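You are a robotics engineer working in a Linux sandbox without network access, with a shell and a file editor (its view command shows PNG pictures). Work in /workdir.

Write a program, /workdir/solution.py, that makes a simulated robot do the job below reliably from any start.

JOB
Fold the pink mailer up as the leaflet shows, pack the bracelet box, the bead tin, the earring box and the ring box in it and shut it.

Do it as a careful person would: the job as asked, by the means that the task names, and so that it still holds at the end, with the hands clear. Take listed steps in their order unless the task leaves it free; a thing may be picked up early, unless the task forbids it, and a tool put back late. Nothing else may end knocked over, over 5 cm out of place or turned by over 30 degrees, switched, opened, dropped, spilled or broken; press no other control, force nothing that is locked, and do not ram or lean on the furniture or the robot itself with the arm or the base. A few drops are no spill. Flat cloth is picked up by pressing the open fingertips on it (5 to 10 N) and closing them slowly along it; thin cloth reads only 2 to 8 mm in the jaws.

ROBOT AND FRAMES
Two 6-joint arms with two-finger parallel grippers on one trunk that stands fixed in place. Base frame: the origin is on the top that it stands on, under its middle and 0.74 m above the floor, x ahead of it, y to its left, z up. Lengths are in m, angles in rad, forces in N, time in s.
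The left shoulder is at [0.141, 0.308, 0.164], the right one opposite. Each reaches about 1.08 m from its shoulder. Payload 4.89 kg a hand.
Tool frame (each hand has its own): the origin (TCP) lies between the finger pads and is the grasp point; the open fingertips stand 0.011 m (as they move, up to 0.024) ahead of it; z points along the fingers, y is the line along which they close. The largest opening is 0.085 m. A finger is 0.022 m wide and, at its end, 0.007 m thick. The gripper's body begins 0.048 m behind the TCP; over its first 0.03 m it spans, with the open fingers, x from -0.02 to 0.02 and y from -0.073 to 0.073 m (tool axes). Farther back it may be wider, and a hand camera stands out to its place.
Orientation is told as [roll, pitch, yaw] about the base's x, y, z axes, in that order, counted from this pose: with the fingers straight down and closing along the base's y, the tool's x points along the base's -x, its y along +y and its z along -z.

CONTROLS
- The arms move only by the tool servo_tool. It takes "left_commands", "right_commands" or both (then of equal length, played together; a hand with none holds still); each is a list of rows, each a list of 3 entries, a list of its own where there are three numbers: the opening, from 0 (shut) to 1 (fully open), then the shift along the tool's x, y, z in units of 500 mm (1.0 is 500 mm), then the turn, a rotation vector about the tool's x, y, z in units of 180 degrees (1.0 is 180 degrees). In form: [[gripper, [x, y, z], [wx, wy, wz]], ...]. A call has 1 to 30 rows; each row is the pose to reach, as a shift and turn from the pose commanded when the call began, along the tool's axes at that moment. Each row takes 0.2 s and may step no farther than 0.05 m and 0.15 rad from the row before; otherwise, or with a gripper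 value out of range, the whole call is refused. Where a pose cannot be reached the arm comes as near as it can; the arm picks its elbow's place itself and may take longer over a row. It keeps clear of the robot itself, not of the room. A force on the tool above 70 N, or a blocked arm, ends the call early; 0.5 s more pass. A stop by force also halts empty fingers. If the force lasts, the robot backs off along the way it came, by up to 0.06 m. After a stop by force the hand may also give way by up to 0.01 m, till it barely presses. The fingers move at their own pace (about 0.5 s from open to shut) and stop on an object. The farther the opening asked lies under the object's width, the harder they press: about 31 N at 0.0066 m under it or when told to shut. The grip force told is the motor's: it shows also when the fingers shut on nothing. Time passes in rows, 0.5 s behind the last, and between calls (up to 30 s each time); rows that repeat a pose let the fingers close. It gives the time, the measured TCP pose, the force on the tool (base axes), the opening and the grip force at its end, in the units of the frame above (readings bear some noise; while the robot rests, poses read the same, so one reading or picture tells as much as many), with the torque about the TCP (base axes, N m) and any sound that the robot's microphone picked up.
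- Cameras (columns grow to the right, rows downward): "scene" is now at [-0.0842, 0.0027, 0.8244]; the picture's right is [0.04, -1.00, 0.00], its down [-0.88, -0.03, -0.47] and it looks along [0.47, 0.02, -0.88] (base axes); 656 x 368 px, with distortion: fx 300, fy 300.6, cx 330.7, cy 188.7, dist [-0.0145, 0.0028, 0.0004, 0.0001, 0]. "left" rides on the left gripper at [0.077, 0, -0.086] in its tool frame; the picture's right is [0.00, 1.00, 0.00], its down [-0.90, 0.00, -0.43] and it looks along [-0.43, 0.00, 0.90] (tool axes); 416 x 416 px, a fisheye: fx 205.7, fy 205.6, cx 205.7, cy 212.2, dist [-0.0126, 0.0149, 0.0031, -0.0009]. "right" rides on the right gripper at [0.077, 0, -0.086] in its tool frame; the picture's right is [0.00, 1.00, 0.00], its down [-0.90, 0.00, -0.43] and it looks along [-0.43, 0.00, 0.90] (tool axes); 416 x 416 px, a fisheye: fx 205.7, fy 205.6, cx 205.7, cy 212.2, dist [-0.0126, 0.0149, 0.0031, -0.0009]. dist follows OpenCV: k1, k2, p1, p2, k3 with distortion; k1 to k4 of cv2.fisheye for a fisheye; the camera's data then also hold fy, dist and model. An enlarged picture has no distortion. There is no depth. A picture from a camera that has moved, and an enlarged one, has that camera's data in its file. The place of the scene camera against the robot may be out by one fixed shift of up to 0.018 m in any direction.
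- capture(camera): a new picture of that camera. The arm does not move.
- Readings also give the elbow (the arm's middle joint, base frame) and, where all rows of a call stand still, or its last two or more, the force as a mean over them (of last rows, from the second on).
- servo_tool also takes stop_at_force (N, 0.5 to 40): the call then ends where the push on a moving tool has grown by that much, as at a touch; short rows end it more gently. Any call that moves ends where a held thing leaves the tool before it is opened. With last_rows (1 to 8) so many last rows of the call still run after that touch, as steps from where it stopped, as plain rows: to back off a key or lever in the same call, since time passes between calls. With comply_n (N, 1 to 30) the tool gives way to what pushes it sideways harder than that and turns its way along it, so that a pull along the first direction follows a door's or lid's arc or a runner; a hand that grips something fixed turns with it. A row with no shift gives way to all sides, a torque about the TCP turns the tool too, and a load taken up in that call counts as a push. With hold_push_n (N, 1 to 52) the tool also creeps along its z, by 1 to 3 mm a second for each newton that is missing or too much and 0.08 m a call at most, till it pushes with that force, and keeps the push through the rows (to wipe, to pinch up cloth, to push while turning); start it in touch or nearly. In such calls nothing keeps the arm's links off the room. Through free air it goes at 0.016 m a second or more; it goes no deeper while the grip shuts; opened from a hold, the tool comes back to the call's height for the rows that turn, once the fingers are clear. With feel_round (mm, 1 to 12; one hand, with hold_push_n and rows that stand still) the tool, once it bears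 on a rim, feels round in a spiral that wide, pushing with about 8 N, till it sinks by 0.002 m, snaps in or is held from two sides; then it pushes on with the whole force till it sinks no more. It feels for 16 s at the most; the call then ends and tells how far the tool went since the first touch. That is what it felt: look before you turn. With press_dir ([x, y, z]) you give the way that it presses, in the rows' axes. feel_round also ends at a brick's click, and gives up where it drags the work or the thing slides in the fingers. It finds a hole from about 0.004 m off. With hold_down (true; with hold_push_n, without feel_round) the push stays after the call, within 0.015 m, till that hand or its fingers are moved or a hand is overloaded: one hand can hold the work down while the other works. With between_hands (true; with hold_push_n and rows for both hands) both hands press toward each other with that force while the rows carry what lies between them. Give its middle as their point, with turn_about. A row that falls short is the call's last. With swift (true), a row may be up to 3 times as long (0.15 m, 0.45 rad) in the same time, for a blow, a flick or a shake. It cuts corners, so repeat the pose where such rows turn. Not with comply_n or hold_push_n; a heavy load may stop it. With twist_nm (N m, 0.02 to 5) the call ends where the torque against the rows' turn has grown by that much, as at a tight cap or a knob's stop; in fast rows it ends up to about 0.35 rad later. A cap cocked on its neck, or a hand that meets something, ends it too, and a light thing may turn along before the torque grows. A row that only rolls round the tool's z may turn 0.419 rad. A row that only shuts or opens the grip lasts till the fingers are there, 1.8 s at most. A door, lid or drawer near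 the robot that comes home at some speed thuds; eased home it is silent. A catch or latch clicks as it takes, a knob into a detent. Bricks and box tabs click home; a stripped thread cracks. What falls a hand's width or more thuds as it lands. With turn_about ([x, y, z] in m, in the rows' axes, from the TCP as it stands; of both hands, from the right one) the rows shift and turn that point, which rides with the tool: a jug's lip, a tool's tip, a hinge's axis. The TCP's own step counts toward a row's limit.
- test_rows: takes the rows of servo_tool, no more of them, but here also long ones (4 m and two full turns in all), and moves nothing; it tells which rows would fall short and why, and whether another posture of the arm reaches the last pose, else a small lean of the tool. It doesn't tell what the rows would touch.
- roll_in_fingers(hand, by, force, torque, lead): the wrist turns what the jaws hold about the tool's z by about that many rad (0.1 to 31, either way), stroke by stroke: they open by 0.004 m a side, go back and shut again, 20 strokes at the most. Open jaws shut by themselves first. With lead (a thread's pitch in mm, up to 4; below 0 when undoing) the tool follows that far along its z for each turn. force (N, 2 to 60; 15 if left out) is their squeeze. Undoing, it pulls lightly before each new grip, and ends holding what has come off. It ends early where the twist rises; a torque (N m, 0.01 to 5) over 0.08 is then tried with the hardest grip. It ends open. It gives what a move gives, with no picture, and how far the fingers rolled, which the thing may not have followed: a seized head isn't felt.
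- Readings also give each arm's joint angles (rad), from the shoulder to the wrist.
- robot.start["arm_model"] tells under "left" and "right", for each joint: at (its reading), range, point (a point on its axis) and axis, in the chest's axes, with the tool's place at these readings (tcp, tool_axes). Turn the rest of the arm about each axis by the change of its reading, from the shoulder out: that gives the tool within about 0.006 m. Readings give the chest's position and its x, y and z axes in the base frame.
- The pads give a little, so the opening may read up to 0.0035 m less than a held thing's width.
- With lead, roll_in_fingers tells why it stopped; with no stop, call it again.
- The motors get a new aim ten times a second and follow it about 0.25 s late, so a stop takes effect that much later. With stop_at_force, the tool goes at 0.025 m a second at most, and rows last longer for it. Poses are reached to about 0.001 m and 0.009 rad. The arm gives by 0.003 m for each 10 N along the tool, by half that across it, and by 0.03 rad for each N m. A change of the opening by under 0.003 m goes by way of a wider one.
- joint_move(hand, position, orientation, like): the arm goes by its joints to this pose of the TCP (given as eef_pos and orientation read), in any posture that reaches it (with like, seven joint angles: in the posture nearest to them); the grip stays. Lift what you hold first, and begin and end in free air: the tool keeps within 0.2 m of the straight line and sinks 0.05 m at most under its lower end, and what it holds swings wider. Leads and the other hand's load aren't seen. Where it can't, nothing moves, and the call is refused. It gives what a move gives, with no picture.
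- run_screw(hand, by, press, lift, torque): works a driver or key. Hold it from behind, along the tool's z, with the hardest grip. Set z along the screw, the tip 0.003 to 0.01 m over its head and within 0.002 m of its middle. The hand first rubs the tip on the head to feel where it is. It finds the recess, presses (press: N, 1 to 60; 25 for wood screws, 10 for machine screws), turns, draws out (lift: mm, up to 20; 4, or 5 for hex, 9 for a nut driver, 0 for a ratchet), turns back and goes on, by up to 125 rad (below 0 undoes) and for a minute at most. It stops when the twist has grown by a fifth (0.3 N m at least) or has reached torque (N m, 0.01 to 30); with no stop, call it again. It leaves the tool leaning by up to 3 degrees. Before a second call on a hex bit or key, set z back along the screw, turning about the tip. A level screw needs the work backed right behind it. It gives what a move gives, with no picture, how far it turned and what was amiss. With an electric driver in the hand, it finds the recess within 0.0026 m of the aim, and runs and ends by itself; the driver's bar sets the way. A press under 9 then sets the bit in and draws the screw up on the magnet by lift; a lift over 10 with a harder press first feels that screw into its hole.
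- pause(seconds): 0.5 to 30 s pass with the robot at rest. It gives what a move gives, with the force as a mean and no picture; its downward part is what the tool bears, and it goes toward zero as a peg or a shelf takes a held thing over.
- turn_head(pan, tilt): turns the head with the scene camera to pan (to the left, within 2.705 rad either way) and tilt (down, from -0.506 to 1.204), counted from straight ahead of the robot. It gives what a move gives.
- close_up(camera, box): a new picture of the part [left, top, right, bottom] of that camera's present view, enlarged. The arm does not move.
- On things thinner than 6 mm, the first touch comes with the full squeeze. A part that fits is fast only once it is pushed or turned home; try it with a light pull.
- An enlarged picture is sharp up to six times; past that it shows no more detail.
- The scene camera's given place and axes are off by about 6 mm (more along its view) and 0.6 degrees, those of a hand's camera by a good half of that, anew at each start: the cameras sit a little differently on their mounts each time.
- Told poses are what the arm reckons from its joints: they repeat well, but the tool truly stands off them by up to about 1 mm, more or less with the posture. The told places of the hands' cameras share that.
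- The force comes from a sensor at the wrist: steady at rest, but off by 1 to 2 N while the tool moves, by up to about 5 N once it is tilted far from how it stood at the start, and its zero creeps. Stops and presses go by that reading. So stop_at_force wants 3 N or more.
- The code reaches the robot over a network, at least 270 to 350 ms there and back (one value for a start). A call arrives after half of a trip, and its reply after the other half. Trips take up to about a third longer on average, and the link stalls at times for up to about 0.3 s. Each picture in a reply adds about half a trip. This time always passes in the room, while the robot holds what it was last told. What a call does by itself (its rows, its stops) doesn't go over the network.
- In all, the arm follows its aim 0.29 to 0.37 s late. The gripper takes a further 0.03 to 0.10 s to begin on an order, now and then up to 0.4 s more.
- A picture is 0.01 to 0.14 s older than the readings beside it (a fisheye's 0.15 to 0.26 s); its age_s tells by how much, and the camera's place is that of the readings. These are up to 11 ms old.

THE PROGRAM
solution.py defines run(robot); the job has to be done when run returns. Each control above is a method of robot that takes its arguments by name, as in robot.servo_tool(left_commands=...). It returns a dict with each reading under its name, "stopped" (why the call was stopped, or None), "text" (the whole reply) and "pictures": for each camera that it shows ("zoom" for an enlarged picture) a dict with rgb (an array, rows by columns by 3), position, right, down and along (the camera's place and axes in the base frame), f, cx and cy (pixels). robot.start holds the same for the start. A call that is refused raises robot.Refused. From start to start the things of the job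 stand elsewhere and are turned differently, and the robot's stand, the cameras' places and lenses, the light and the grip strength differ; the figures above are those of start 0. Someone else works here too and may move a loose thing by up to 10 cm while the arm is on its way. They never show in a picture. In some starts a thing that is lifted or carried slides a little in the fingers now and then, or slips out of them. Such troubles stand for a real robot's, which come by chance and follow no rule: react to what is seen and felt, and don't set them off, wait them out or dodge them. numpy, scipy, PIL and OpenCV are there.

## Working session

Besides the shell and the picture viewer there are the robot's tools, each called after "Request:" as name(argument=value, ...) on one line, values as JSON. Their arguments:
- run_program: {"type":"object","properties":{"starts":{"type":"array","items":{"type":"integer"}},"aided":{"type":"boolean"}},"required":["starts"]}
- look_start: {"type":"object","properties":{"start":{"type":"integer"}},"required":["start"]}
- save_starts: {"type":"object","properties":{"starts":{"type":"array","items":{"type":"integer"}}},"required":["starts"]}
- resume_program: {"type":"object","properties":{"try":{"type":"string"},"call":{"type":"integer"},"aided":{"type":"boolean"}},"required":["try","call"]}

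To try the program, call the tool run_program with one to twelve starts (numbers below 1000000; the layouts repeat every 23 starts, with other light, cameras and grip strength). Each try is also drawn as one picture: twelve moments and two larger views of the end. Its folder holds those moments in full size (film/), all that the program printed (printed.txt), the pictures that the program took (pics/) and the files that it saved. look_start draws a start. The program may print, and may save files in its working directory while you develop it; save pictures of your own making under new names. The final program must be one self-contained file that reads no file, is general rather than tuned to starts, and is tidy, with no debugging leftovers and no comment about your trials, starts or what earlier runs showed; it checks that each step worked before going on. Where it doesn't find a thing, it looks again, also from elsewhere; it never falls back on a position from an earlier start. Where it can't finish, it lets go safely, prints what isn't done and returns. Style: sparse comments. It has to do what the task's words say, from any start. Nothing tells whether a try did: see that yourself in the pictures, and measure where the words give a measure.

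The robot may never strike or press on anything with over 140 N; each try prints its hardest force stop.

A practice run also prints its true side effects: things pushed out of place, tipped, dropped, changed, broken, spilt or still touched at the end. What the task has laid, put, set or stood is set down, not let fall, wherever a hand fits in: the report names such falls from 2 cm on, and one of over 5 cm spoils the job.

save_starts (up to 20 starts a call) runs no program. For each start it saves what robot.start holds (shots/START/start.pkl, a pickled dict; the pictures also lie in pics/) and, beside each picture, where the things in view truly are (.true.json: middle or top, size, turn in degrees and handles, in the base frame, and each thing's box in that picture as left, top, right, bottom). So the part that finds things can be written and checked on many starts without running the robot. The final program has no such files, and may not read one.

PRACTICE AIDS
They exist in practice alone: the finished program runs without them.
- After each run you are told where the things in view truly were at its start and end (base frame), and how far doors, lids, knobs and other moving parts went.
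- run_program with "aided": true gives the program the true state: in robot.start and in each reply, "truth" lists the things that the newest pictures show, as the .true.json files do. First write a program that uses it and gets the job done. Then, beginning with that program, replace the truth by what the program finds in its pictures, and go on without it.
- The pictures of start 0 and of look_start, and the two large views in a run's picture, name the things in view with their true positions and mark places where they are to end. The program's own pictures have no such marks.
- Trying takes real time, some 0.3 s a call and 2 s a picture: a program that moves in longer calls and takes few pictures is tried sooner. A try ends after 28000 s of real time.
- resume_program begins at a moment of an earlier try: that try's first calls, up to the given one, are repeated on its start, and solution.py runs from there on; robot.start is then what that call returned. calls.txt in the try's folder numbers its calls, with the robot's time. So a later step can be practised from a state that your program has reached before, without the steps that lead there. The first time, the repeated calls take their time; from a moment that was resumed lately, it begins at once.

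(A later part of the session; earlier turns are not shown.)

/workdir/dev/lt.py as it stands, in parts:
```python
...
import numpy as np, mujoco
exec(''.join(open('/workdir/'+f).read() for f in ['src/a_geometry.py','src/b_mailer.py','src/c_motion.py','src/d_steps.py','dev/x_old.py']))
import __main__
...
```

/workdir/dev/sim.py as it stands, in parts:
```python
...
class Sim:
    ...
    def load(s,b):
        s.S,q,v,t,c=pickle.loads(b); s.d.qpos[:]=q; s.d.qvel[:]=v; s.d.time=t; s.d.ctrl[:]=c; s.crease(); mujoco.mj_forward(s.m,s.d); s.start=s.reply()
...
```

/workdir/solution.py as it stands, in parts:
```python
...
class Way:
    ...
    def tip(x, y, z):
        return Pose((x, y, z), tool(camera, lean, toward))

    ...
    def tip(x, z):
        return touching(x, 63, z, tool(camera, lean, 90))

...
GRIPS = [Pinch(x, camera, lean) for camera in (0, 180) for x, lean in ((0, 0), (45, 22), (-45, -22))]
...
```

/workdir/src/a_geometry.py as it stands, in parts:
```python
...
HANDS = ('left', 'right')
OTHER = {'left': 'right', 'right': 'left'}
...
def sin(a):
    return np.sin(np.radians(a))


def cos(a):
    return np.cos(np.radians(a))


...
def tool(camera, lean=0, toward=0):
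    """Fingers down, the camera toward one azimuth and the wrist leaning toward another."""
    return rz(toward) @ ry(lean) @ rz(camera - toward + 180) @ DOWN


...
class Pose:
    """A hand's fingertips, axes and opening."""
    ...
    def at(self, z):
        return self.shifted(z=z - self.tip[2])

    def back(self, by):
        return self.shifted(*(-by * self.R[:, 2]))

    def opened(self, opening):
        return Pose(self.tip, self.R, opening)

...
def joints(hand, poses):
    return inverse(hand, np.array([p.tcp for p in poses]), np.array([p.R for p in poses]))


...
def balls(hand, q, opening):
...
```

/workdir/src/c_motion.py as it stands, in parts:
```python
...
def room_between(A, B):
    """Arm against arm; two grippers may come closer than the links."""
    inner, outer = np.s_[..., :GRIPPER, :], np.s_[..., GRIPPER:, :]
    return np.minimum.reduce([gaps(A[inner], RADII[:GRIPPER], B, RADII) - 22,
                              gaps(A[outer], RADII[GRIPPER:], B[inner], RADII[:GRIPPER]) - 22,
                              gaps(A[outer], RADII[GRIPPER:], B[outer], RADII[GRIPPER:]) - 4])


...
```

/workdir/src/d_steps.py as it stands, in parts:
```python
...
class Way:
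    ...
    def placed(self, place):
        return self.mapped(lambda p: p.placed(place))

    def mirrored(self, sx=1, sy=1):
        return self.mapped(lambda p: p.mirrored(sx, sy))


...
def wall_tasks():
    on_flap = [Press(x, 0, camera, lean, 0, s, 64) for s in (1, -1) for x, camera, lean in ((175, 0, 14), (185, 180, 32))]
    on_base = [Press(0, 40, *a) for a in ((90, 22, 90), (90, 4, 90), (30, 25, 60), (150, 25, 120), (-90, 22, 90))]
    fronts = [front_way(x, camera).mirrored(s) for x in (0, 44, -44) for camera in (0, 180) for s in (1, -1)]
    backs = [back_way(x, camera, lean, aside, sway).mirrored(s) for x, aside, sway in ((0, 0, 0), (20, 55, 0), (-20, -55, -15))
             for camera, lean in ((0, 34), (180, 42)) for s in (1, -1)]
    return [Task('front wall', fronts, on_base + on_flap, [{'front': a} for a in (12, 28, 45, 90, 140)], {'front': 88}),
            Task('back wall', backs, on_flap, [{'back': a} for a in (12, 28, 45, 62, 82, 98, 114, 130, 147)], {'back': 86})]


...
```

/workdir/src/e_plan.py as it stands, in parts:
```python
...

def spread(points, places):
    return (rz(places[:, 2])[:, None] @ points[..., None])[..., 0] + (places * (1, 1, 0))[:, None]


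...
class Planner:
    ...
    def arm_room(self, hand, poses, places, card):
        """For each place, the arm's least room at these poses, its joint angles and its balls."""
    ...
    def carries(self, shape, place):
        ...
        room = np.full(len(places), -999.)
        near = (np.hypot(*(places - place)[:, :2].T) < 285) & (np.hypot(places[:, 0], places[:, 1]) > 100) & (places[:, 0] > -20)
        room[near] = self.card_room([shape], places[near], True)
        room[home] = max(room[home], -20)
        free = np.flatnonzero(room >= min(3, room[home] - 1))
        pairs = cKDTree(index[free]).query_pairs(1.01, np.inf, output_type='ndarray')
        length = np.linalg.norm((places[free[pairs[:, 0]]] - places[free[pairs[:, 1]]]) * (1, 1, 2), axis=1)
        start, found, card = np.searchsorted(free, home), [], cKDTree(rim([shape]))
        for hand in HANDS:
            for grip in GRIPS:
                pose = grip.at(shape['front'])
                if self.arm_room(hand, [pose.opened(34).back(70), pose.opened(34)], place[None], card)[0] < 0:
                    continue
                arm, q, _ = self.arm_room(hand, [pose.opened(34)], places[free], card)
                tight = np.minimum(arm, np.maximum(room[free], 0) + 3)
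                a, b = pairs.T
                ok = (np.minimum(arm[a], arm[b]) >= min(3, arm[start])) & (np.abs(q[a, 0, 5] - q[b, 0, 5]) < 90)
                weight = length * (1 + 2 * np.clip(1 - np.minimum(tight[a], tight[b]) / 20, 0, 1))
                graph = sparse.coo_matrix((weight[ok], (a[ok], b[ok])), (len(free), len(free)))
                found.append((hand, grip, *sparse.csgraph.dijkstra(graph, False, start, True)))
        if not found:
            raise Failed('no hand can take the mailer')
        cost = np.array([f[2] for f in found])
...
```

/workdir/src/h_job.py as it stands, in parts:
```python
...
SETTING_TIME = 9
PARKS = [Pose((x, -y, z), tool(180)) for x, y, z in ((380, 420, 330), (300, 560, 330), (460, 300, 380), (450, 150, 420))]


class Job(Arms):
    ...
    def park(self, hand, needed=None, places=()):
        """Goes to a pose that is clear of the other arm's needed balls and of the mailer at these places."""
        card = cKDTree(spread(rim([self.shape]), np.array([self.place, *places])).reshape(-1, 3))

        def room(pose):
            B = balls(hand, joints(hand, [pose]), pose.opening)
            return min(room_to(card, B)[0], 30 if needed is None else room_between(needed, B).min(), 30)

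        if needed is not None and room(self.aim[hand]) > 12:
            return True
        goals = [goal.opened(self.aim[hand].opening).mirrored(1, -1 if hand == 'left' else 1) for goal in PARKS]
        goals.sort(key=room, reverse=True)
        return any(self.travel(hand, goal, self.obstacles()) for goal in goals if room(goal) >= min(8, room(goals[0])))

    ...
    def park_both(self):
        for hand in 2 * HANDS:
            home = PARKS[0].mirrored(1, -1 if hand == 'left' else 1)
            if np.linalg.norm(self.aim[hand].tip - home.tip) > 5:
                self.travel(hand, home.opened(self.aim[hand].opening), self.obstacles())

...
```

```bash
cd /workdir; cat dev/x.py dev/r1.py dev/mk.sh dev/lrun.py dev/py dev/world.py dev/plan.py dev/why.py dev/dbg.py dev/v.py dev/cam.py
```

```text
# ---- practice harness
import time, pickle, sys, traceback
LOG=open('log.txt','w')
def log(*a): print(*a,file=LOG,flush=True)
np.set_printoptions(precision=1,suppress=True,linewidth=200)
RESUME=None
NAMES={'front wall':'front','back wall':'back','lid':'lid','tuck flap':'tuck'}
for _n,_s in (('right',1),('left',-1)):
    for _a,_b in (('front ear','front ear'),('back ear','back ear'),('lid wing','wing'),('outer wall','outer'),('wall top','top'),('inner wall','inner')): NAMES[_n+' '+_a]=(_b,_s)
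def _pack(v):
    if isinstance(v,Pose): return ('POSE',v.tip,v.R,v.opening)
    if isinstance(v,Planner): return ('PLANNER',v.things.astype(np.float16),v.table)
    if isinstance(v,dict): return {k:_pack(x) for k,x in v.items() if k not in('pictures','truth')}
    return v
def _unpack(v):
    if isinstance(v,tuple) and v and isinstance(v[0],str) and v[0]=='POSE': return Pose(*v[1:])
    if isinstance(v,tuple) and v and isinstance(v[0],str) and v[0]=='PLANNER': return Planner(v[1].astype(float),v[2])
    if isinstance(v,dict): return {k:_unpack(x) for k,x in v.items()}
    return v
class Bot(Job):
    hook=None; QUIET=('travel',)
    def __init__(s,robot):
        s.n=0; s.T={}; s.angles={}; s.said={}; s.seen={}; s.step=0
        if RESUME: s.__dict__.update(_unpack(pickle.loads(RESUME))); s.robot=robot; s.random=np.random.default_rng(0); s.note(robot.start)
        else: Job.__init__(s,robot); s.note(robot.start)
        s.t0=time.time(); s.states={}; s.texts=[]; s.moved=HANDS
    def call(s,c,**kw):
        r=Arms.call(s,c,**kw); s.n+=1; s.note(r); s.texts.append(r['text']); return r
    def note(s,r):
        s.seen={t['name']:t for t in r.get('truth',[])}; s.T.update(s.seen)
        for n,t in s.seen.items():
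            if 'now' in t and n[12:] in NAMES: s.angles[NAMES[n[12:]]]=t['now']
    def true(s): m=s.T['pink mailer']; return np.array([m['centre'][0]*1000,m['centre'][1]*1000,m['yaw']])
    def play(s,paths,**kw):
        f=sys._getframe(1)
        while f.f_code.co_name in('move','play'): f=f.f_back
        s.moved=list(paths)
        try: return Job.play(s,paths,**kw)
        finally: s.show(f.f_code.co_name)
    def keep(s):
        s.states[s.n]=_pack({k:v for k,v in s.__dict__.items() if k not in('robot','states','texts','hook','random','t0')}); pickle.dump(s.states,open('states.pkl','wb'))
    def show(s,tag=''):
        ab=lambda n:''.join(w[0] for w in n.split()[2:]); place=s.place if s.place is not None else np.zeros(3); off=''
        if 'pink mailer' in s.T: m=s.T['pink mailer']; off='[%.0f %.0f %.0f %.0f]%s'%(*to_local(np.array(m['centre'])*1000,place),wrap(s.true()[2]-place[2]),m.get('tilt') or '')
        ch={n:t['now'] for n,t in sorted(s.seen.items()) if 'now' in t and abs(t['now']-s.said.get(n,0))>1.5}; s.said.update(ch)
        odd=[l for l in dict.fromkeys('\n'.join(s.texts).split('\n')) if l and not l.startswith(('clock','left_','right_','chest','head','left joints','right joints','stops so'))]; s.texts=[]
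        log(s.n,tag,'t%.0f/%.0f'%(s.reply['clock'],time.time()-s.t0),off,' '.join('%s=%.0f'%(ab(n),v) for n,v in ch.items()),
            '|',*['%s%s F%s w%.0f'%(h[0],np.round(s.pose(h).seen_from(place).tip,1),np.round(s.force(h)@rz(place[2]),1),s.pose(h).opening) for h in s.moved])
        for l in odd: log('    >',l[:190])
        s.keep()
        if s.hook: s.hook(tag)
    def do(s,h,poses,step=40,**kw): return s.move(h,[p.placed(s.place) for p in poses],step,**kw)
    def here(s,h): return s.aim[h].seen_from(s.place)
    def snap(s,cam): s.call('capture',camera=cam)
    def zoom(s,size=190,at=(0,0,60)):
        p=s.cam; d=to_base(at,s.place)/1000-p['position']; z=d@p['along']; u,v=p['cx']+p['f']*(d@p['right'])/z,p['cy']+p['f']*(d@p['down'])/z
        u=np.clip(u,size/2,656-size/2); v=np.clip(v,size*.28,368-size*.28)
        s.call('close_up',camera='scene',box=[int(u-size/2),int(v-size*0.28),int(u+size/2),int(v+size*0.28)])
class Aided(Bot):
    def survey(s):
        s.cam={k:np.array(v) for k,v in s.robot.start['pictures']['scene'].items() if k!='rgb'}; 
        if 'mailer leaflet' not in s.T and not hasattr(s.robot,'solids'):
            head=s.reply['head pan, tilt']; s.call('turn_head',pan=-2.3,tilt=1.1); s.snap('scene'); s.call('turn_head',pan=head[0],tilt=head[1]); log([(n,t.get('centre'),t.get('yaw'),t.get('size')) for n,t in s.T.items() if 'leaflet' in n or 'shirt' in n])
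        s.place,s.planner=world(s.T)
    def locate(s): s.place=s.true(); log('   place',s.place); s.keep()
def run(robot,hook=None):
    b=BOT(robot); b.hook=hook
    try: script(b)
    except Failed as e: log('FAILED',e)
    except Exception: log(traceback.format_exc())
BOT=Aided
def script(b):
    if not RESUME: b.survey()
    tasks=folding_tasks()
    while b.step<len(tasks):
        log('==',tasks[b.step].name); b.fold(tasks[b.step:]); b.step+=1; b.keep()
    b.park_both(); b.zoom(150)
cd /workdir; python3 -c "
import sys; sys.path.insert(0,'dev'); from lrun import source
import pickle,glob
s=source(*'$1'.split(','))
if '$2':
    st=pickle.load(open(glob.glob('runs/$2*/states.pkl')[0],'rb'))[int('$3')]; s=s.replace('RESUME=None','RESUME=%r'%pickle.dumps(st))
open('solution.py','w').write(s)"
import sys,time,glob; sys.path.insert(0,'/workdir/dev')
def source(*fs): return ''.join(open(f).read() for f in sorted(glob.glob('/workdir/src/*.py'))+['/workdir/dev/'+f for f in ('x.py','world.py')+fs])
def load(*fs):
    g={}; exec(compile(source(*fs),'prog','exec'),g); return g
def film(s,tags,eye=(0.4,-0.35,0.35),**k):
    ims=[]
    def hook(t):
        if tags is None or any(t.startswith(x) for x in tags): ims.append(s.view(eye,t,**k))
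    return ims,hook
if __name__=='__main__':
    from sim import Sim; from cam import montage
    eye=eval(sys.argv[4]) if len(sys.argv)>4 else (0.15,-0.5,0.3)
    g=load(*sys.argv[1].split(',')); s=Sim(int(sys.argv[2]),mu_pad=0.6,free=True); ims,hook=film(s,sys.argv[3].split(','),eye,at=(0.03,0.0,0.08),w=320,h=260,f=480)
    try: g['run'](s,hook)
    finally:
        if ims: montage(ims[-24:],4,'/workdir/m1.png')
#!/bin/bash
cd ${AT:-/workdir}; PYTHONPATH=$PYTHONPATH:/workdir/dev OMP_NUM_THREADS=1 OPENBLAS_NUM_THREADS=1 exec python3 "$@"
def world(T):
    m=T['pink mailer']; place=np.array([m['centre'][0]*1e3,m['centre'][1]*1e3,m['yaw']]); A=place[1]>0
    a,b=[np.array(T[n]['centre'])*1e3 for n in ('bracelet box','ring box')]; c=(a+b)/2; tray=(c[0],c[1],atan2(*(b-a)[1::-1]))
    G=lambda *r:np.stack(np.meshgrid(*r),-1).reshape(-1,len(r))
    P=[to_base(G(np.linspace(-160,160,33),np.linspace(-65,65,14),[0,12]),tray),to_base(G(np.linspace(-145,145,30),np.linspace(-38,38,8),[28]),tray)]
    if 'mailer leaflet' in T: l=T['mailer leaflet']; lp=(l['centre'][0]*1e3,l['centre'][1]*1e3,l['yaw'])
    else: lp=(-175,-124,91)
    U=G(np.linspace(-150,150,31),np.linspace(0,1,30)); P.append(to_base(np.c_[U[:,0],-96+U[:,1]*150,265*U[:,1]],lp))
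    if A: P.append(G(np.linspace(490,680,12),np.linspace(-315,-100,12),[30,100]))
    return place,Planner(np.vstack(P),np.array([[1,0,-70],[-1,0,-680]] if A else [[1,0,-370],[-1,0,-380]],float))
"""planning only, on the true layouts"""
import sys,json,time,glob; import numpy as np
exec(''.join(open(f).read() for f in sorted(glob.glob('/workdir/src/[a-e]_*.py'))))
def truth(s):
    T={}
    for c in ('scene','left','right'):
        for t in json.load(open(f'/workdir/shots/{s}/pics/000_{c}.true.json'))['things']: T[t['name']]=t
    return T
exec(open('/workdir/dev/world.py').read())
import os; ONLY=int(os.environ.get('N',0))
if __name__=='__main__':
  for s in map(int,sys.argv[1:]):
    t0=time.time(); place,P=world(truth(s)); tasks=folding_tasks(); shape={}; out='%d %s'%(s,place.astype(int))
    try:
      for i,t in enumerate(tasks):
        r,c=P.rate(t,shape,place[None])
        if r[0]<2 and i:
            h,g,path=P.new_place(tasks[i:],shape,place); place=path[-1]; out+='\n    carry %s %d->%s'%(h[0],len(path),place.astype(int))
        elif r[0]<2:
            sh=P.shove(t,place)
            if sh: place=sh[2]; out+=' shove %s->%s'%(sh[0][0],place.astype(int))
        r,c=P.rate(t,shape,place[None])
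        out+=' %s:%s%d%d(%d)'%(''.join(w[0] for w in t.name.split()),*((c[0][0][0],t.ways.index(c[0][1]),t.holds.index(c[0][2])) if c[0] else ('-',0,0)),r[0]); shape.update(t.after)
        if ONLY and i+1>=ONLY: break
    except Failed as e: out+=' FAILED %s'%e
    print(out,'%.0fs'%(time.time()-t0),flush=True)
from plan import *
names=['sh']*3+['up']*len(UPPER_ARM)+['el']*3+['fo']*len(FOREARM)+['w1']*5+['w2']*3+['ba']*6+['mount']*5+['kn']*2+['fi']*6
def why(P,h,poses,place,card):
    ps=[p.placed(place) for p in poses]; q=joints(h,ps); B=balls(h,q,np.array([p.opening for p in ps])); outer,radii=B[:,OUTBOARD-5:],RADII[OUTBOARD-5:]
    c=card.query(to_local(np.nan_to_num(B[:,:LINKS]),place))[0]-RADII[:LINKS]-6
    T=dict(joint=10*np.minimum(q-JOINT_MIN,JOINT_MAX-q).min(1),self=gaps(outer,radii,B[:,:INBOARD],RADII[:INBOARD])-30,ped=gaps(outer,radii,PEDESTAL[h],PEDESTAL_RADII)-28,post=gaps(B,RADII,POST_BALLS,POST_RADII)-16,table=(B[:,:GRIPPER,2]-RADII[:GRIPPER]).min(1)-40,things=room_to(P.tree,B[:,OUTBOARD:],RADII[OUTBOARD:])-3,card=c.min(1))
    return ' '.join('%s=%.0f@%d%s'%(k,v.min(),v.argmin(),names[c[v.argmin()].argmin()] if k=='card' else 'q%d'%(np.minimum(q-JOINT_MIN,JOINT_MAX-q)[v.argmin()].argmin()+1) if k=='joint' else '') for k,v in T.items() if not v.min()>15)
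def explain(P,task,shape,place,hands=HANDS,top=3):
    shapes=[shape]+[{**shape,**s} for s in task.shapes]; card=functools.cache(lambda *d:cKDTree(rim(shapes[slice(*d)]))); pl=np.array(place,float)
    print(task.name,pl.round(),'card',P.card_room(shapes,pl[None]).round(),'rate',P.rate(task,shape,pl[None])[0].round())
    for h in hands:
        r=[min(P.arm_room(h,s.poses,pl[None],card(*s.during))[0][0] for s in w.strokes) for w in task.ways]
        for i in np.argsort(r)[::-1][:top]: print('  ',h,'way',i,'%.0f'%r[i],'|'.join(why(P,h,s.poses,pl,card(*s.during)) for s in task.ways[i].strokes))
        print('     holds by other',['%.0f %s'%(P.arm_room(OTHER[h],x.poses,pl[None],card(0,None))[0][0],why(P,OTHER[h],x.poses,pl,card(0,None))) for x in task.holds])
import sys; sys.path.insert(0,'/workdir/dev')
from lrun import load
import pickle, numpy as np
def restore(g,path='states.pkl',n=None):
    st=pickle.load(open(path,'rb')); n=n or max(st); b=g['Aided'].__new__(g['Aided']); b.__dict__.update(g['_unpack'](st[n])); b.random=np.random.default_rng(0); return b
def parts(g,b,hand,pose):
    q=g['joints'](hand,[pose]); B=g['balls'](hand,q,pose.opening); ob=b.obstacles()
    d=ob.query(B[0])[0]-g['RADII']
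    return dict(q=q[0].round(0),own=g['own_room'](hand,q,B).round(0),other=g['room_between'](B,b.balls(g['OTHER'][hand])).round(0),obst=d.min().round(0),ball=d.argmin())
import os
def variant(default):
    d=os.path.basename(os.getcwd())
    return int(d.split('start')[1].split('_')[0]) if 'start' in d else int(os.environ.get('V',default))
import numpy as np, cv2, json, pickle
from PIL import Image
def load(path):
    d=json.load(open(path.replace('.png','.json'))); d={k:(np.array(v) if isinstance(v,list) else v) for k,v in d.items()}
    d['rgb']=np.array(Image.open(path).convert('RGB')); return d
def project(p,P):
    P=np.asarray(P,float); d=P-p['position']
    x=d@p['right']; y=d@p['down']; z=d@p['along']
    fy=p.get('fy',p['f']); k=p.get('dist')
    if p.get('model')=='fisheye':
        r=np.hypot(x,y)+1e-12; t=np.arctan2(r,z); t2=t*t
        s=t*(1+t2*(k[0]+t2*(k[1]+t2*(k[2]+t2*k[3]))))/r
        u,v=x*s,y*s
    else:
        z=np.where(z>1e-3,z,1e-3); u,v=x/z,y/z
        if k is not None:
            r2=u*u+v*v; s=1+k[0]*r2+k[1]*r2*r2+k[4]*r2**3
            u,v=u*s+2*k[2]*u*v+k[3]*(r2+2*u*u), v*s+k[2]*(r2+2*v*v)+2*k[3]*u*v
    return np.stack([u*p['f']+p['cx'],v*fy+p['cy']],-1)
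def topview(p,x0,x1,y0,y1,res=0.002,z=0.0,grid=0.1):
    xs=np.arange(x1,x0,-res); ys=np.arange(y1,y0,-res)
    X,Y=np.meshgrid(xs,ys,indexing='ij'); uv=project(p,np.stack([X,Y,np.full_like(X,z)],-1)).astype(np.float32)
    im=cv2.remap(p['rgb'],uv[...,0],uv[...,1],cv2.INTER_LINEAR)
    if grid:
        for gx in np.arange(np.ceil(x0/grid)*grid,x1,grid):
            for gy in np.arange(np.ceil(y0/grid)*grid,y1,grid):
                o=abs(gx)+abs(gy)<1e-6
                cv2.circle(im,(int(round((y1-gy)/res)),int(round((x1-gx)/res))),4 if o else 1,(255,0,0) if o else (255,255,0),-1)
    return im
def montage(ims,n,path):
    h=max(i.shape[0] for i in ims); w=max(i.shape[1] for i in ims)
    W=np.zeros((h*((len(ims)+n-1)//n),w*n,3),np.uint8)
    for i,m in enumerate(ims): W[h*(i//n):h*(i//n)+m.shape[0],w*(i%n):w*(i%n)+m.shape[1]]=m
    Image.fromarray(W).save(path)
```

```bash
cd /workdir; cat > /tmp/a.py <<'E'
import pickle,numpy as np
for s in range(23):
    st=pickle.load(open(f'/workdir/shots/{s}/start.pkl','rb'))
    print(s,np.round(st['left_eef_pos'],2),np.round(st['right_eef_pos'],2),np.round(st['head pan, tilt'],2))
E
dev/py /tmp/a.py; cat > /tmp/b.py <<'E'
from plan import *
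g=GRIPS[2].at(88).opened(34).placed((46,188,-95)); q=joints('right',[g]); B=balls('right',q,34); print(q)
for az in range(-90,100,15):
    p=Pose((60+400*cos(az),-420+400*sin(az),330),tool(180+az*0.5)).mirrored(1,-1); ql=joints('left',[p]); print(az,p.tip.round(),ql.round(),room_between(B,balls('left',ql,0)).round())
E
dev/py /tmp/b.py
```

```text
0 [0.46 0.54 0.31] [ 0.56 -0.02  0.32] [0.04 1.08]
1 [0.55 0.1  0.33] [ 0.56 -0.37  0.24] [0.47 1.12]
2 [0.45 0.43 0.29] [0.48 0.01 0.27] [0.1  1.16]
3 [ 0.47 -0.09  0.25] [ 0.3  -0.78  0.34] [-0.09  1.05]
4 [0.47 0.63 0.25] [ 0.56 -0.04  0.32] [0.19 1.24]
5 [ 0.47 -0.01  0.26] [ 0.46 -0.59  0.27] [-0.17  1.23]
6 [0.61 0.04 0.28] [ 0.43 -0.56  0.3 ] [-0.11  1.17]
7 [0.56 0.07 0.31] [ 0.59 -0.43  0.31] [0.35 1.2 ]
8 [0.49 0.42 0.25] [0.47 0.   0.26] [0.09 1.18]
9 [ 0.38 -0.06  0.31] [ 0.31 -0.78  0.29] [-0.08  1.24]
10 [0.55 0.09 0.32] [ 0.6  -0.53  0.29] [0.02 1.17]
11 [0.56 0.06 0.32] [ 0.58 -0.38  0.32] [-0.03  1.12]
12 [0.45 0.57 0.24] [ 0.47 -0.03  0.29] [0.39 1.13]
13 [ 0.38 -0.06  0.29] [ 0.38 -0.59  0.28] [0.25 1.25]
14 [0.31 0.78 0.29] [0.38 0.06 0.28] [0.17 1.17]
15 [0.56 0.01 0.31] [ 0.47 -0.5   0.27] [-0.14  1.16]
16 [0.47 0.49 0.31] [ 0.56 -0.05  0.34] [-0.02  1.05]
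17 [ 0.47 -0.02  0.29] [ 0.5  -0.57  0.27] [-0.2   1.25]
18 [0.55 0.13 0.31] [ 0.54 -0.44  0.27] [0.04 1.1 ]
19 [0.32 0.76 0.24] [ 0.47 -0.02  0.29] [0.19 1.19]
20 [ 0.47 -0.02  0.27] [ 0.32 -0.79  0.3 ] [-0.1   1.25]
21 [ 0.39 -0.03  0.23] [ 0.28 -0.76  0.32] [-0.24  1.12]
22 [0.44 0.4  0.32] [ 0.56 -0.07  0.26] [0.08 1.14]
[[84.88503112 44.22240805 69.296225   91.50999484 91.89740227  0.64282825]]
-90 [ 60. 820. 330.] [[-110.  -16.  102.   87.   90.  -65.]] [75.]
-75 [164. 806. 330.] [[-95. -16. 102.  87.  90. -57.]] [53.]
-60 [260. 766. 330.] [[-80. -16. 102.  87.  90. -50.]] [15.]
-45 [343. 703. 330.] [[-65. -16. 102.  87.  90. -42.]] [-21.]
-30 [406. 620. 330.] [[-50. -16. 102.  87.  90. -35.]] [-50.]
-15 [446. 524. 330.] [[-35. -16. 102.  87.  90. -27.]] [-68.]
0 [460. 420. 330.] [[-20. -16. 102.  87.  90. -20.]] [-76.]
15 [446. 316. 330.] [[ -5. -16. 102.  87.  90. -12.]] [-76.]
30 [406. 220. 330.] [[ 10. -16. 102.  87.  90.  -5.]] [-96.]
45 [343. 137. 330.] [[ 25. -16. 102.  87.  90.   3.]] [-108.]
60 [260.  74. 330.] [[ 40. -16. 102.  87.  90.  10.]] [-89.]
75 [164.  34. 330.] [[ 55. -16. 102.  87.  90.  18.]] [-60.]
90 [ 60.  20. 330.] [[ 70. -16. 102.  87.  90.  25.]] [-64.]
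```

```bash
cd /workdir; python3 - <<'E'
import re
p='src/h_job.py'; s=open(p).read()
s=s.replace("PARKS = [Pose((x, -y, z), tool(180)) for x, y, z in ((380, 420, 330), (300, 560, 330), (460, 300, 380), (450, 150, 420))]\n","")
s=s.replace("goals = [goal.opened(self.aim[hand].opening).mirrored(1, -1 if hand == 'left' else 1) for goal in PARKS]","goals = [goal.opened(self.aim[hand].opening) for goal in PARKS[hand]]")
s=s.replace("home = PARKS[0].mirrored(1, -1 if hand == 'left' else 1)","home = PARKS[hand][0]")
open(p,'w').write(s)
p='src/e_plan.py'; s=open(p).read()
s=s.replace("""

def spread(""","""PARKS = {hand: [Pose((x, -y, z), tool(camera)).mirrored(1, s) for x, y, z, camera in (
    (380, 420, 330, 180), (300, 560, 330, 180), (460, 300, 380, 180), (450, 150, 420, 180), (260, 750, 330, 150))]
    for hand, s in zip(HANDS, (-1, 1))}


def spread(""",1)
s=s.replace("""                arm, q, _ = self.arm_room(hand, [pose.opened(34)], places[free], card)
""","""                arm, q, B = self.arm_room(hand, [pose.opened(34)], places[free], card)
                arm = np.fmin(arm, room_between(B[:, 0], idle) - 6)
""")
s=s.replace("""        for hand in HANDS:
            for grip in GRIPS:
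                pose = grip""","""        for hand in HANDS:
            idle = balls(OTHER[hand], joints(OTHER[hand], PARKS[OTHER[hand]][-1:]), 0)
            for grip in GRIPS:
                pose = grip""")
s=s.replace("""                if self.arm_room(hand, [pose.opened(34).back(70), pose.opened(34)], place[None], card)[0] < 0:
                    continue
""","""                arm, _, B = self.arm_room(hand, [pose.opened(34).back(70), pose.opened(34)], place[None], card)
                if arm[0] < 0 or room_between(B[0], idle).min() < 6:
                    continue
""")
open(p,'w').write(s)
p='src/d_steps.py'; s=open(p).read()
s=s.replace("for camera, lean in ((0, 34), (180, 42)) for s","for camera, lean in ((0, 34),) for s")
s=s.replace("{'back': 86})]","{'back': 86, 'lid': 12})]")
open(p,'w').write(s)
E
(dev/py dev/plan.py 13 7 6 1 3 5 9 10 11 15 17 18 > /tmp/p1.txt 2>&1 &  dev/py dev/plan.py 20 21 12 0 2 4 8 14 16 19 22 > /tmp/p2.txt 2>&1; wait) ; cat /tmp/p1.txt /tmp/p2.txt
```

```text
13 [ 44 156 -96] shove r->[ 47 191 -96] fw:l90(14)
    carry l 20->[287 111  84] bw:l12(7)
    carry l 10->[307 291  74] rfe:l11(20) rbe:l00(10) lfe:r01(5) lbe:r01(5) low:r01(5) liw:r01(5) row:l01(18) riw:l01(14) 28s
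7 [ 43 153 -78] shove r->[ 30 211 -78] fw:l12(13) FAILED found no place for the back wall 4s
6 [ 98 136 -87] shove l->[ 94 195 -87] fw:l90(9)
    carry l 12->[ 214  175 -177] bw:r31(16)
    carry l 8->[  74  155 -187] rfe:l03(16) rbe:l53(5) lfe:r03(25) lbe:r13(25) low:r13(25) liw:r03(7)
    carry l 4->[ 134  115 -187] row:l03(13) riw:l03(13) 73s
1 [  56  175 -106] fw:l90(4) FAILED found no place for the back wall 5s
3 [ 41 151 -83] shove r->[ 34 202 -83] fw:l42(15)
    carry l 19->[274 122  87] bw:l12(4)
    carry l 8->[294 262  67] rfe:l21(23) rbe:l00(15) lfe:r03(8) lbe:r03(8) low:r03(8) liw:r03(8) row:l01(23) riw:l01(15) 23s
5 [ 96 150 -95] shove l->[ 99 185 -95] fw:l90(12)
    carry l 20->[299  65  75] bw:l12(5)
    carry r 11->[299 265  65] rfe:l11(25) rbe:l01(20) lfe:r01(6) lbe:r01(6) low:r01(6) liw:r01(6) row:l01(25) riw:l01(15) 23s
9 [ 45 180 -87] shove r->[ 43 199 -87] fw:l42(13)
    carry l 10->[ 163   99 -147] bw:r02(2)
    carry r 8->[  63  139 -187] rfe:l03(16) rbe:l03(9) lfe:r03(20) lbe:r13(20) low:r13(20) liw:r00(7)
    carry l 5->[ 143  119 -187] row:l03(12) riw:l03(13) 49s
10 [ 45 178 -72] shove l->[ 31 219 -72] fw:l12(14)
    carry l 20->[271 119  88] bw:l02(3)
    carry l 12->[ 51 139 168] rfe:l03(18) rbe:l03(5) lfe:r03(25) lbe:r13(25) low:r13(25) liw:r00(9)
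    carry l 5->[131  99 168] row:l03(14) riw:l03(14) 48s
11 [ 94 168 -83] shove l->[ 89 203 -83] fw:l90(10) FAILED no hand can take the mailer 1s
15 [ 74 153 -85] shove l->[ 69 204 -85] fw:l90(11) FAILED no hand can take the mailer 2s
17 [  71  172 -111] fw:l90(2) FAILED no hand can take the mailer 1s
18 [ 78 163 -60] shove l->[ 47 214 -60] fw:l02(9) FAILED found no place for the back wall 8s
20 [ 85 157 -73] shove l->[ 65 222 -73] fw:l92(12)
    carry l 18->[265 162  97] bw:l02(3)
    carry l 10->[ 85 142 167] rfe:l03(17) rbe:l13(5) lfe:r03(25) lbe:r13(25) low:r13(25) liw:r03(13)
    carry l 3->[125 102 167] row:l03(14) riw:l03(15) 37s
21 [ 73 159 -81] shove l->[ 64 210 -81] fw:l92(13) FAILED found no place for the back wall 4s
12 [ 247 -132   93] fw:r05(25)
    carry l 10->[ 287 -172    3] bw:l20(16) rfe:l03(9) rbe:l13(9)
    carry l 12->[ 287 -172  113] lfe:r00(14) lbe:r40(14) low:r00(14) liw:r01(14) row:l03(7) riw:l03(7) 34s
0 [ 221 -152  120] fw:l07(25)
    carry l 13->[ 241 -172    0] bw:l20(16) rfe:r40(7) rbe:l13(5)
    carry l 13->[ 281 -152  120] lfe:r00(15) lbe:r10(15) low:r00(15) liw:r01(15) row:l03(10) riw:l03(13) 44s
2 [ 246 -152   81] fw:l02(25)
    carry l 10->[ 286 -212   -9] bw:l00(16) rfe:r03(16) rbe:r03(16)
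    carry l 13->[ 286 -152  111] lfe:r10(16) lbe:r40(9) low:r00(16) liw:r01(15) row:l03(6) riw:l03(6) 31s
4 [ 216 -151   66] fw:l92(25)
    carry l 8->[ 216 -171   -4] bw:l20(20) rfe:l03(13) rbe:l13(13)
    carry l 13->[ 276 -171  116] lfe:r10(22) lbe:r40(19) low:r00(22) liw:r03(21) row:l03(7) riw:l03(7) 32s
8 [ 234 -122   89] fw:l00(25)
    carry l 13->[ 274 -222  -11] bw:l00(25) rfe:r03(8) rbe:r13(11)
    carry l 14->[ 274 -222  119] lfe:r10(23) lbe:r40(23) low:r00(23) liw:r03(20) row:l03(6) riw:l03(7) 46s
14 [ 221 -121   57] fw:l03(25)
    carry l 8->[ 201 -161  -13] bw:l00(14) rfe:l00(14) rbe:l00(14) lfe:r53(6)
    carry r 6->[ 281 -161  -63] lbe:l10(15) low:l00(13) liw:l03(17) row:r00(17) riw:r01(15) 30s
16 [ 237 -131  103] fw:r05(25)
    carry r 13->[ 217 -211  -17] bw:l02(18) rfe:l43(6) rbe:l13(6)
    carry l 7->[ 297 -271  -77] lfe:l00(12) lbe:l00(12) low:l00(12) liw:l00(5) row:r00(7) riw:r03(12) 26s
19 [ 217 -123   87] fw:l00(25)
    carry r 11->[ 257 -203  -13] bw:l20(25) rfe:l43(9) rbe:l13(9)
    carry l 14->[ 277 -203  117] lfe:r00(21) lbe:r40(21) low:r00(21) liw:r03(21) row:l03(5) riw:l03(5) 25s
22 [ 217 -175   79] fw:l02(24)
    carry l 11->[ 277 -215  -11] bw:l00(23) rfe:r03(10) rbe:r03(10)
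    carry l 14->[ 277 -215  119] lfe:r00(20) lbe:r20(18) low:r00(20) liw:r03(20) row:l03(6) riw:l03(9) 28s
```

```bash
cd /workdir; dev/mk.sh r1.py
```

```text
(no output)
```

Request:
run_program(starts=[12,4,6,13], aided=true)

```text
start 12: the program ran to its end; ended at 85 s after 24 calls; force stops 0; side effects: order box flap is still touched; picture: runs/024_start12/film.png
truly, at the start (base frame, m): pink mailer middle [0.247, -0.132, 0.001], turned 93.0 degrees; bracelet box middle [0.273, 0.222, 0.016], turned -104.0 degrees; pink mailer inside top [0.243, -0.133, 0.002], turned 93.0 degrees; bead tin middle [0.198, 0.238, 0.017], turned -107.0 degrees; earring box middle [0.12, 0.255, 0.017], turned -98.0 degrees; ring box middle [0.042, 0.273, 0.017], turned -106.0 degrees; pink mailer right front ear middle [0.327, -0.02, 0.001], turned to -0.0 degrees (shut 90.0, open 0.0); pink mailer front wall middle [0.334, -0.128, 0.001], turned to 0.0 degrees (shut 90.0, open 0.0); pink mailer right outer wall middle [0.242, -0.016, 0.001], turned to -0.0 degrees (shut 90.0, open 0.0); pink mailer right wall top middle [0.24, 0.018, 0.001], turned to 0.0 degrees (shut 90.0, open 0.0); pink mailer left front ear middle [0.338, -0.236, 0.001], turned to -0.0 degrees (shut 90.0, open 0.0); pink mailer right inner wall middle [0.239, 0.051, 0.001], turned to 0.0 degrees (shut 90.0, open 0.0); pink mailer left outer wall middle [0.253, -0.249, 0.001], turned to -0.0 degrees (shut 90.0, open 0.0); pink mailer right back ear middle [0.157, -0.028, 0.001], turned to 0.0 degrees (shut 90.0, open 0.0); pink mailer back wall middle [0.16, -0.137, 0.001], turned to -0.0 degrees (shut 90.0, open 0.0); pink mailer left wall top middle [0.255, -0.283,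 0.001], turned to 0.0 degrees (shut 90.0, open 0.0)
truly, at the end (base frame, m): pink mailer middle [0.172, -0.129, 0.02], turned 71.0 degrees; bracelet box middle [0.273, 0.222, 0.016], turned -104.0 degrees; pink mailer inside top [0.168, -0.128, 0.021], turned 71.0 degrees; bead tin middle [0.198, 0.238, 0.017], turned -107.0 degrees; earring box middle [0.12, 0.255, 0.017], turned -98.0 degrees; ring box middle [0.042, 0.273, 0.017], turned -106.0 degrees; pink mailer front wall middle [0.253, -0.158, 0.02], turned to 0.6 degrees (shut 90.0, open 0.0); pink mailer right front ear middle [0.287, -0.056, 0.003], turned to 5.0 degrees (shut 90.0, open 0.0); pink mailer right outer wall middle [0.209, -0.02, 0.003], turned to 6.3 degrees (shut 90.0, open 0.0); pink mailer right wall top middle [0.22, 0.011, 0.001], turned to 1.8 degrees (shut 90.0, open 0.0); pink mailer right inner wall middle [0.231, 0.042, 0.001], turned to 1.8 degrees (shut 90.0, open 0.0); pink mailer back wall middle [0.089, -0.101, 0.021], turned to 1.3 degrees (shut 90.0, open 0.0); pink mailer right back ear middle [0.126, 0.0, 0.005], turned to 4.0 degrees (shut 90.0, open 0.0); pink mailer left front ear middle [0.217, -0.258, 0.039], turned to 0.0 degrees (shut 90.0, open 0.0); pink mailer left outer wall middle [0.134, -0.238, 0.04], turned to -1.2 degrees (shut 90.0, open 0.0); pink mailer left wall top middle [0.123, -0.27, 0.045], turned to -0.7 degrees (shut 90.0, open 0.0)
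truly, parts that move: pink mailer right front ear turns from 90 (shut) to 0 (open) degrees: -0 at the start, -0 to 14.2 on the way, 5 at the end; pink mailer front wall turns from 90 (shut) to 0 (open) degrees: 0 at the start, 0 to 8.8 on the way, 0.6 at the end; pink mailer right outer wall turns from 90 (shut) to 0 (open) degrees: -0 at the start, -0 to 16.1 on the way, 6.3 at the end; pink mailer right wall top turns from 90 (shut) to 0 (open) degrees: 0 at the start, -0.6 to 6 on the way, 1.8 at the end; pink mailer left front ear turns from 90 (shut) to 0 (open) degrees: -0 at the start, -0 to -0 on the way, 0 at the end; pink mailer right inner wall turns from 90 (shut) to 0 (open) degrees: 0 at the start, 0 to 6.5 on the way, 1.8 at the end; pink mailer left outer wall turns from 90 (shut) to 0 (open) degrees: -0 at the start, -1.2 to -0 on the way, -1.2 at the end; pink mailer right back ear turns from 90 (shut) to 0 (open) degrees: 0 at the start, 0 to 14.7 on the way, 4 at the end

start 4: the program ran to its end; ended at 110 s after 35 calls; force stops 0; side effects: order box right inner is still touched; picture: runs/024_start4/film.png
truly, at the start (base frame, m): pink mailer middle [0.216, -0.151, 0.001], turned 66.0 degrees; bracelet box middle [0.246, 0.231, 0.016], turned -100.0 degrees; pink mailer inside top [0.212, -0.149, 0.002], turned 66.0 degrees; bead tin middle [0.17, 0.242, 0.017], turned -103.0 degrees; earring box middle [0.09, 0.253, 0.017], turned -94.0 degrees; ring box middle [0.011, 0.264, 0.017], turned -102.0 degrees; pink mailer right front ear middle [0.338, -0.087, 0.001], turned to -0.0 degrees (shut 90.0, open 0.0); pink mailer right inner wall middle [0.29, 0.016, 0.001], turned to 0.0 degrees (shut 90.0, open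 0.0); pink mailer right wall top middle [0.277, -0.014, 0.001], turned to 0.0 degrees (shut 90.0, open 0.0); pink mailer right outer wall middle [0.263, -0.044, 0.001], turned to -0.0 degrees (shut 90.0, open 0.0); pink mailer front wall middle [0.295, -0.186, 0.001], turned to 0.0 degrees (shut 90.0, open 0.0)
truly, at the end (base frame, m): pink mailer middle [0.216, -0.17, 0.005], turned -3.0 degrees; bracelet box middle [0.246, 0.231, 0.016], turned -100.0 degrees; pink mailer inside top [0.217, -0.166, 0.006], turned -3.0 degrees; bead tin middle [0.17, 0.242, 0.017], turned -103.0 degrees; earring box middle [0.09, 0.253, 0.017], turned -94.0 degrees; ring box middle [0.011, 0.264, 0.017], turned -102.0 degrees; pink mailer right inner wall middle [0.398, -0.178, -0.004], turned to -7.1 degrees (shut 90.0, open 0.0); pink mailer right wall top middle [0.366, -0.177, 0.004], turned to -6.7 degrees (shut 90.0, open 0.0); pink mailer right outer wall middle [0.333, -0.175, 0.005], turned to -2.4 degrees (shut 90.0, open 0.0); pink mailer tuck flap middle [0.228, 0.085, 0.002], turned to 0.0 degrees (shut 90.0, open 0.0); pink mailer right front ear middle [0.321, -0.235, 0.036], turned to -7.2 degrees (shut 90.0, open 0.0); pink mailer right back ear middle [0.328, -0.09, 0.006], turned to 0.1 degrees (shut 90.0, open 0.0); pink mailer lid middle [0.224, 0.003, 0.003], turned to 0.1 degrees (shut 90.0, open 0.0); pink mailer right lid wing middle [0.325, -0.001, 0.005], turned to 0.0 degrees (shut 90.0, open 0.0); pink mailer left lid wing middle [0.124, 0.009, 0.002], turned to 0.4 degrees (shut 90.0, open 0.0); pink mailer front wall middle [0.213, -0.227, 0.036], turned to 86.9 degrees (shut 90.0, open 0.0)
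truly, parts that move: pink mailer right front ear turns from 90 (shut) to 0 (open) degrees: -0 at the start, -20 to -0 on the way, -7.2 at the end; pink mailer right inner wall turns from 90 (shut) to 0 (open) degrees: 0 at the start, -7.1 to 0 on the way, -7.1 at the end; pink mailer right wall top turns from 90 (shut) to 0 (open) degrees: 0 at the start, -6.7 to 0 on the way, -6.7 at the end; pink mailer right outer wall turns from 90 (shut) to 0 (open) degrees: -0 at the start, -2.4 to 0.1 on the way, -2.4 at the end; pink mailer front wall turns from 90 (shut) to 0 (open) degrees: 0 at the start, 0 to 146.4 on the way, 86.9 at the end; pink mailer back wall turns from 90 (shut) to 0 (open) degrees: -0 at the start, -0 to 0.1 on the way, -0 at the end; pink mailer right back ear turns from 90 (shut) to 0 (open) degrees: 0 at the start, 0 to 0.1 on the way, 0.1 at the end; pink mailer lid turns from 90 (shut) to 0 (open) degrees: -0 at the start, -0 to 0.1 on the way, 0.1 at the end

start 6: the program ran to its end; ended at 453 s after 135 calls; force stops 0; side effects: none; picture: runs/024_start6/film.png
truly, at the start (base frame, m): pink mailer middle [0.098, 0.136, 0.001], turned -87.0 degrees; bracelet box middle [0.371, -0.264, 0.016], turned -98.0 degrees; pink mailer inside top [0.102, 0.136, 0.002], turned -87.0 degrees; bead tin middle [0.295, -0.256, 0.017], turned -101.0 degrees; earring box middle [0.215, -0.249, 0.017], turned -92.0 degrees; ring box middle [0.135, -0.241, 0.017], turned -100.0 degrees; mailer leaflet middle [0.477, 0.163, 0.133], turned -88.0 degrees; purple beaded t-shirt middle [0.584, -0.201, 0.034], its own corners (two of the hem, then the upper outer ends) [[0.505, -0.209, 0.001], [0.576, -0.197, 0.001], [0.633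, -0.298, 0.001], [0.53, -0.125, 0.001]], the middle of its top edge [0.671, -0.225, 0.008], 20% lying open; pink mailer tuck flap middle [0.353, 0.147, 0.001], turned to -0.0 degrees (shut 90.0, open 0.0); pink mailer right lid wing middle [0.276, 0.043, 0.001], turned to 0.0 degrees (shut 90.0, open 0.0)
truly, at the end (base frame, m): pink mailer middle [0.113, 0.141, 0.001], turned 177.0 degrees; bracelet box middle [0.371, -0.264, 0.016], turned -98.0 degrees; pink mailer inside top [0.113, 0.137, 0.002], turned 177.0 degrees; bead tin middle [0.295, -0.256, 0.017], turned -101.0 degrees; earring box middle [0.215, -0.249, 0.017], turned -92.0 degrees; ring box middle [0.135, -0.241, 0.017], turned -100.0 degrees; order tray middle [0.25, -0.252, 0.006], turned -96.0 degrees; purple beaded t-shirt middle [0.584, -0.201, 0.034], its own corners (two of the hem, then the upper outer ends) [[0.505, -0.209, 0.001], [0.576, -0.197, 0.001], [0.633, -0.298, 0.001], [0.53, -0.125, 0.001]], the middle of its top edge [0.671, -0.225, 0.008], 20% lying open
truly, parts that move: pink mailer tuck flap turns from 90 (shut) to 0 (open) degrees: -0 at the start, -110.1 to 4.6 on the way, -56.1 at the end; pink mailer right lid wing turns from 90 (shut) to 0 (open) degrees: 0 at the start, 0 to 125.5 on the way, 63.5 at the end; pink mailer right back ear turns from 90 (shut) to 0 (open) degrees: 0 at the start, -6.4 to 145.5 on the way, 79.8 at the end; pink mailer lid turns from 90 (shut) to 0 (open) degrees: -0 at the start, -0 to 36 on the way, 18.6 at the end; pink mailer back wall turns from 90 (shut) to 0 (open) degrees: -0 at the start, -0 to 143.5 on the way, 72.6 at the end; pink mailer right wall top turns from 90 (shut) to 0 (open) degrees: 0 at the start, -0.5 to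 0 on the way, -0.3 at the end; pink mailer right outer wall turns from 90 (shut) to 0 (open) degrees: -0 at the start, -0.7 to 0.3 on the way, 0.1 at the end; pink mailer right inner wall turns from 90 (shut) to 0 (open) degrees: 0 at the start, 0 to 0.5 on the way, 0.2 at the end

start 13: the program ran to its end; ended at 126 s after 41 calls; force stops 0; side effects: none; picture: runs/024_start13/film.png
truly, at the start (base frame, m): pink mailer middle [0.044, 0.156, 0.001], turned -96.0 degrees; bracelet box middle [0.33, -0.282, 0.016], turned -95.0 degrees; pink mailer inside top [0.048, 0.156, 0.002], turned -96.0 degrees; bead tin middle [0.253, -0.278, 0.017], turned -98.0 degrees; earring box middle [0.173, -0.274, 0.017], turned -89.0 degrees; ring box middle [0.093, -0.27, 0.017], turned -97.0 degrees; mailer leaflet middle [0.479, 0.149, 0.133], turned -99.0 degrees; pink mailer right lid wing middle [0.208, 0.039, 0.001], turned to 0.0 degrees (shut 90.0, open 0.0); purple beaded t-shirt middle [0.584, -0.201, 0.034], its own corners (two of the hem, then the upper outer ends) [[0.505, -0.209, 0.001], [0.576, -0.197, 0.001], [0.633, -0.298, 0.001], [0.53, -0.125, 0.001]], the middle of its top edge [0.671, -0.225, 0.008], 20% lying open; pink mailer tuck flap middle [0.299, 0.131, 0.001], turned to -0.0 degrees (shut 90.0, open 0.0); pink mailer lid middle [0.216, 0.139, 0.001], turned to -0.0 degrees (shut 90.0, open 0.0); order tray middle [0.208, -0.276, 0.006], turned -93.0 degrees; pink mailer right back ear middle [0.119, 0.04, 0.001], turned to 0.0 degrees (shut 90.0, open 0.0); pink mailer back wall middle [0.131, 0.148, 0.001], turned to -0.0 degrees (shut 90.0, open 0.0); pink mailer left lid wing middle [0.227, 0.24, 0.001], turned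 to 0.0 degrees (shut 90.0, open 0.0)
truly, at the end (base frame, m): pink mailer middle [0.289, 0.11, 0.001], turned 76.0 degrees; bracelet box middle [0.33, -0.282, 0.016], turned -95.0 degrees; pink mailer inside top [0.285, 0.111, 0.002], turned 76.0 degrees; bead tin middle [0.253, -0.278, 0.017], turned -98.0 degrees; earring box middle [0.173, -0.274, 0.017], turned -89.0 degrees; ring box middle [0.093, -0.27, 0.017], turned -97.0 degrees; pink mailer right inner wall middle [0.334, 0.288, 0.001], turned to 0.0 degrees (shut 90.0, open 0.0); pink mailer right wall top middle [0.326, 0.256, 0.001], turned to 0.0 degrees (shut 90.0, open 0.0); pink mailer right front ear middle [0.375, 0.2, 0.03], turned to -8.7 degrees (shut 90.0, open 0.0); pink mailer right outer wall middle [0.318, 0.224, 0.001], turned to 0.2 degrees (shut 90.0, open 0.0); pink mailer right back ear middle [0.233, 0.236, 0.001], turned to 0.3 degrees (shut 90.0, open 0.0); mailer leaflet middle [0.479, 0.149, 0.133], turned -99.0 degrees; pink mailer front wall middle [0.345, 0.096, 0.032], turned to 87.0 degrees (shut 90.0, open 0.0); pink mailer right lid wing middle [0.145, 0.251, 0.001], turned to 0.3 degrees (shut 90.0, open 0.0); pink mailer back wall middle [0.205, 0.132, 0.001], turned to -0.0 degrees (shut 90.0, open 0.0); pink mailer lid middle [0.122, 0.153, 0.001], turned to 0.0 degrees (shut 90.0, open 0.0)
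truly, parts that move: pink mailer right lid wing turns from 90 (shut) to 0 (open) degrees: 0 at the start, 0 to 0.3 on the way, 0.3 at the end; pink mailer tuck flap turns from 90 (shut) to 0 (open) degrees: -0 at the start, -0 to -0 on the way, -0 at the end; pink mailer lid turns from 90 (shut) to 0 (open) degrees: -0 at the start, -0 to -0 on the way, 0 at the end; pink mailer right back ear turns from 90 (shut) to 0 (open) degrees: 0 at the start, 0 to 0.3 on the way, 0.3 at the end; pink mailer back wall turns from 90 (shut) to 0 (open) degrees: -0 at the start, -0 to 4.7 on the way, -0 at the end; pink mailer left lid wing turns from 90 (shut) to 0 (open) degrees: 0 at the start, 0 to 0 on the way, 0 at the end; pink mailer left back ear turns from 90 (shut) to 0 (open) degrees: 0 at the start, 0 to 0.2 on the way, 0.2 at the end; pink mailer right inner wall turns from 90 (shut) to 0 (open) degrees: 0 at the start, 0 to 0 on the way, 0 at the end
```

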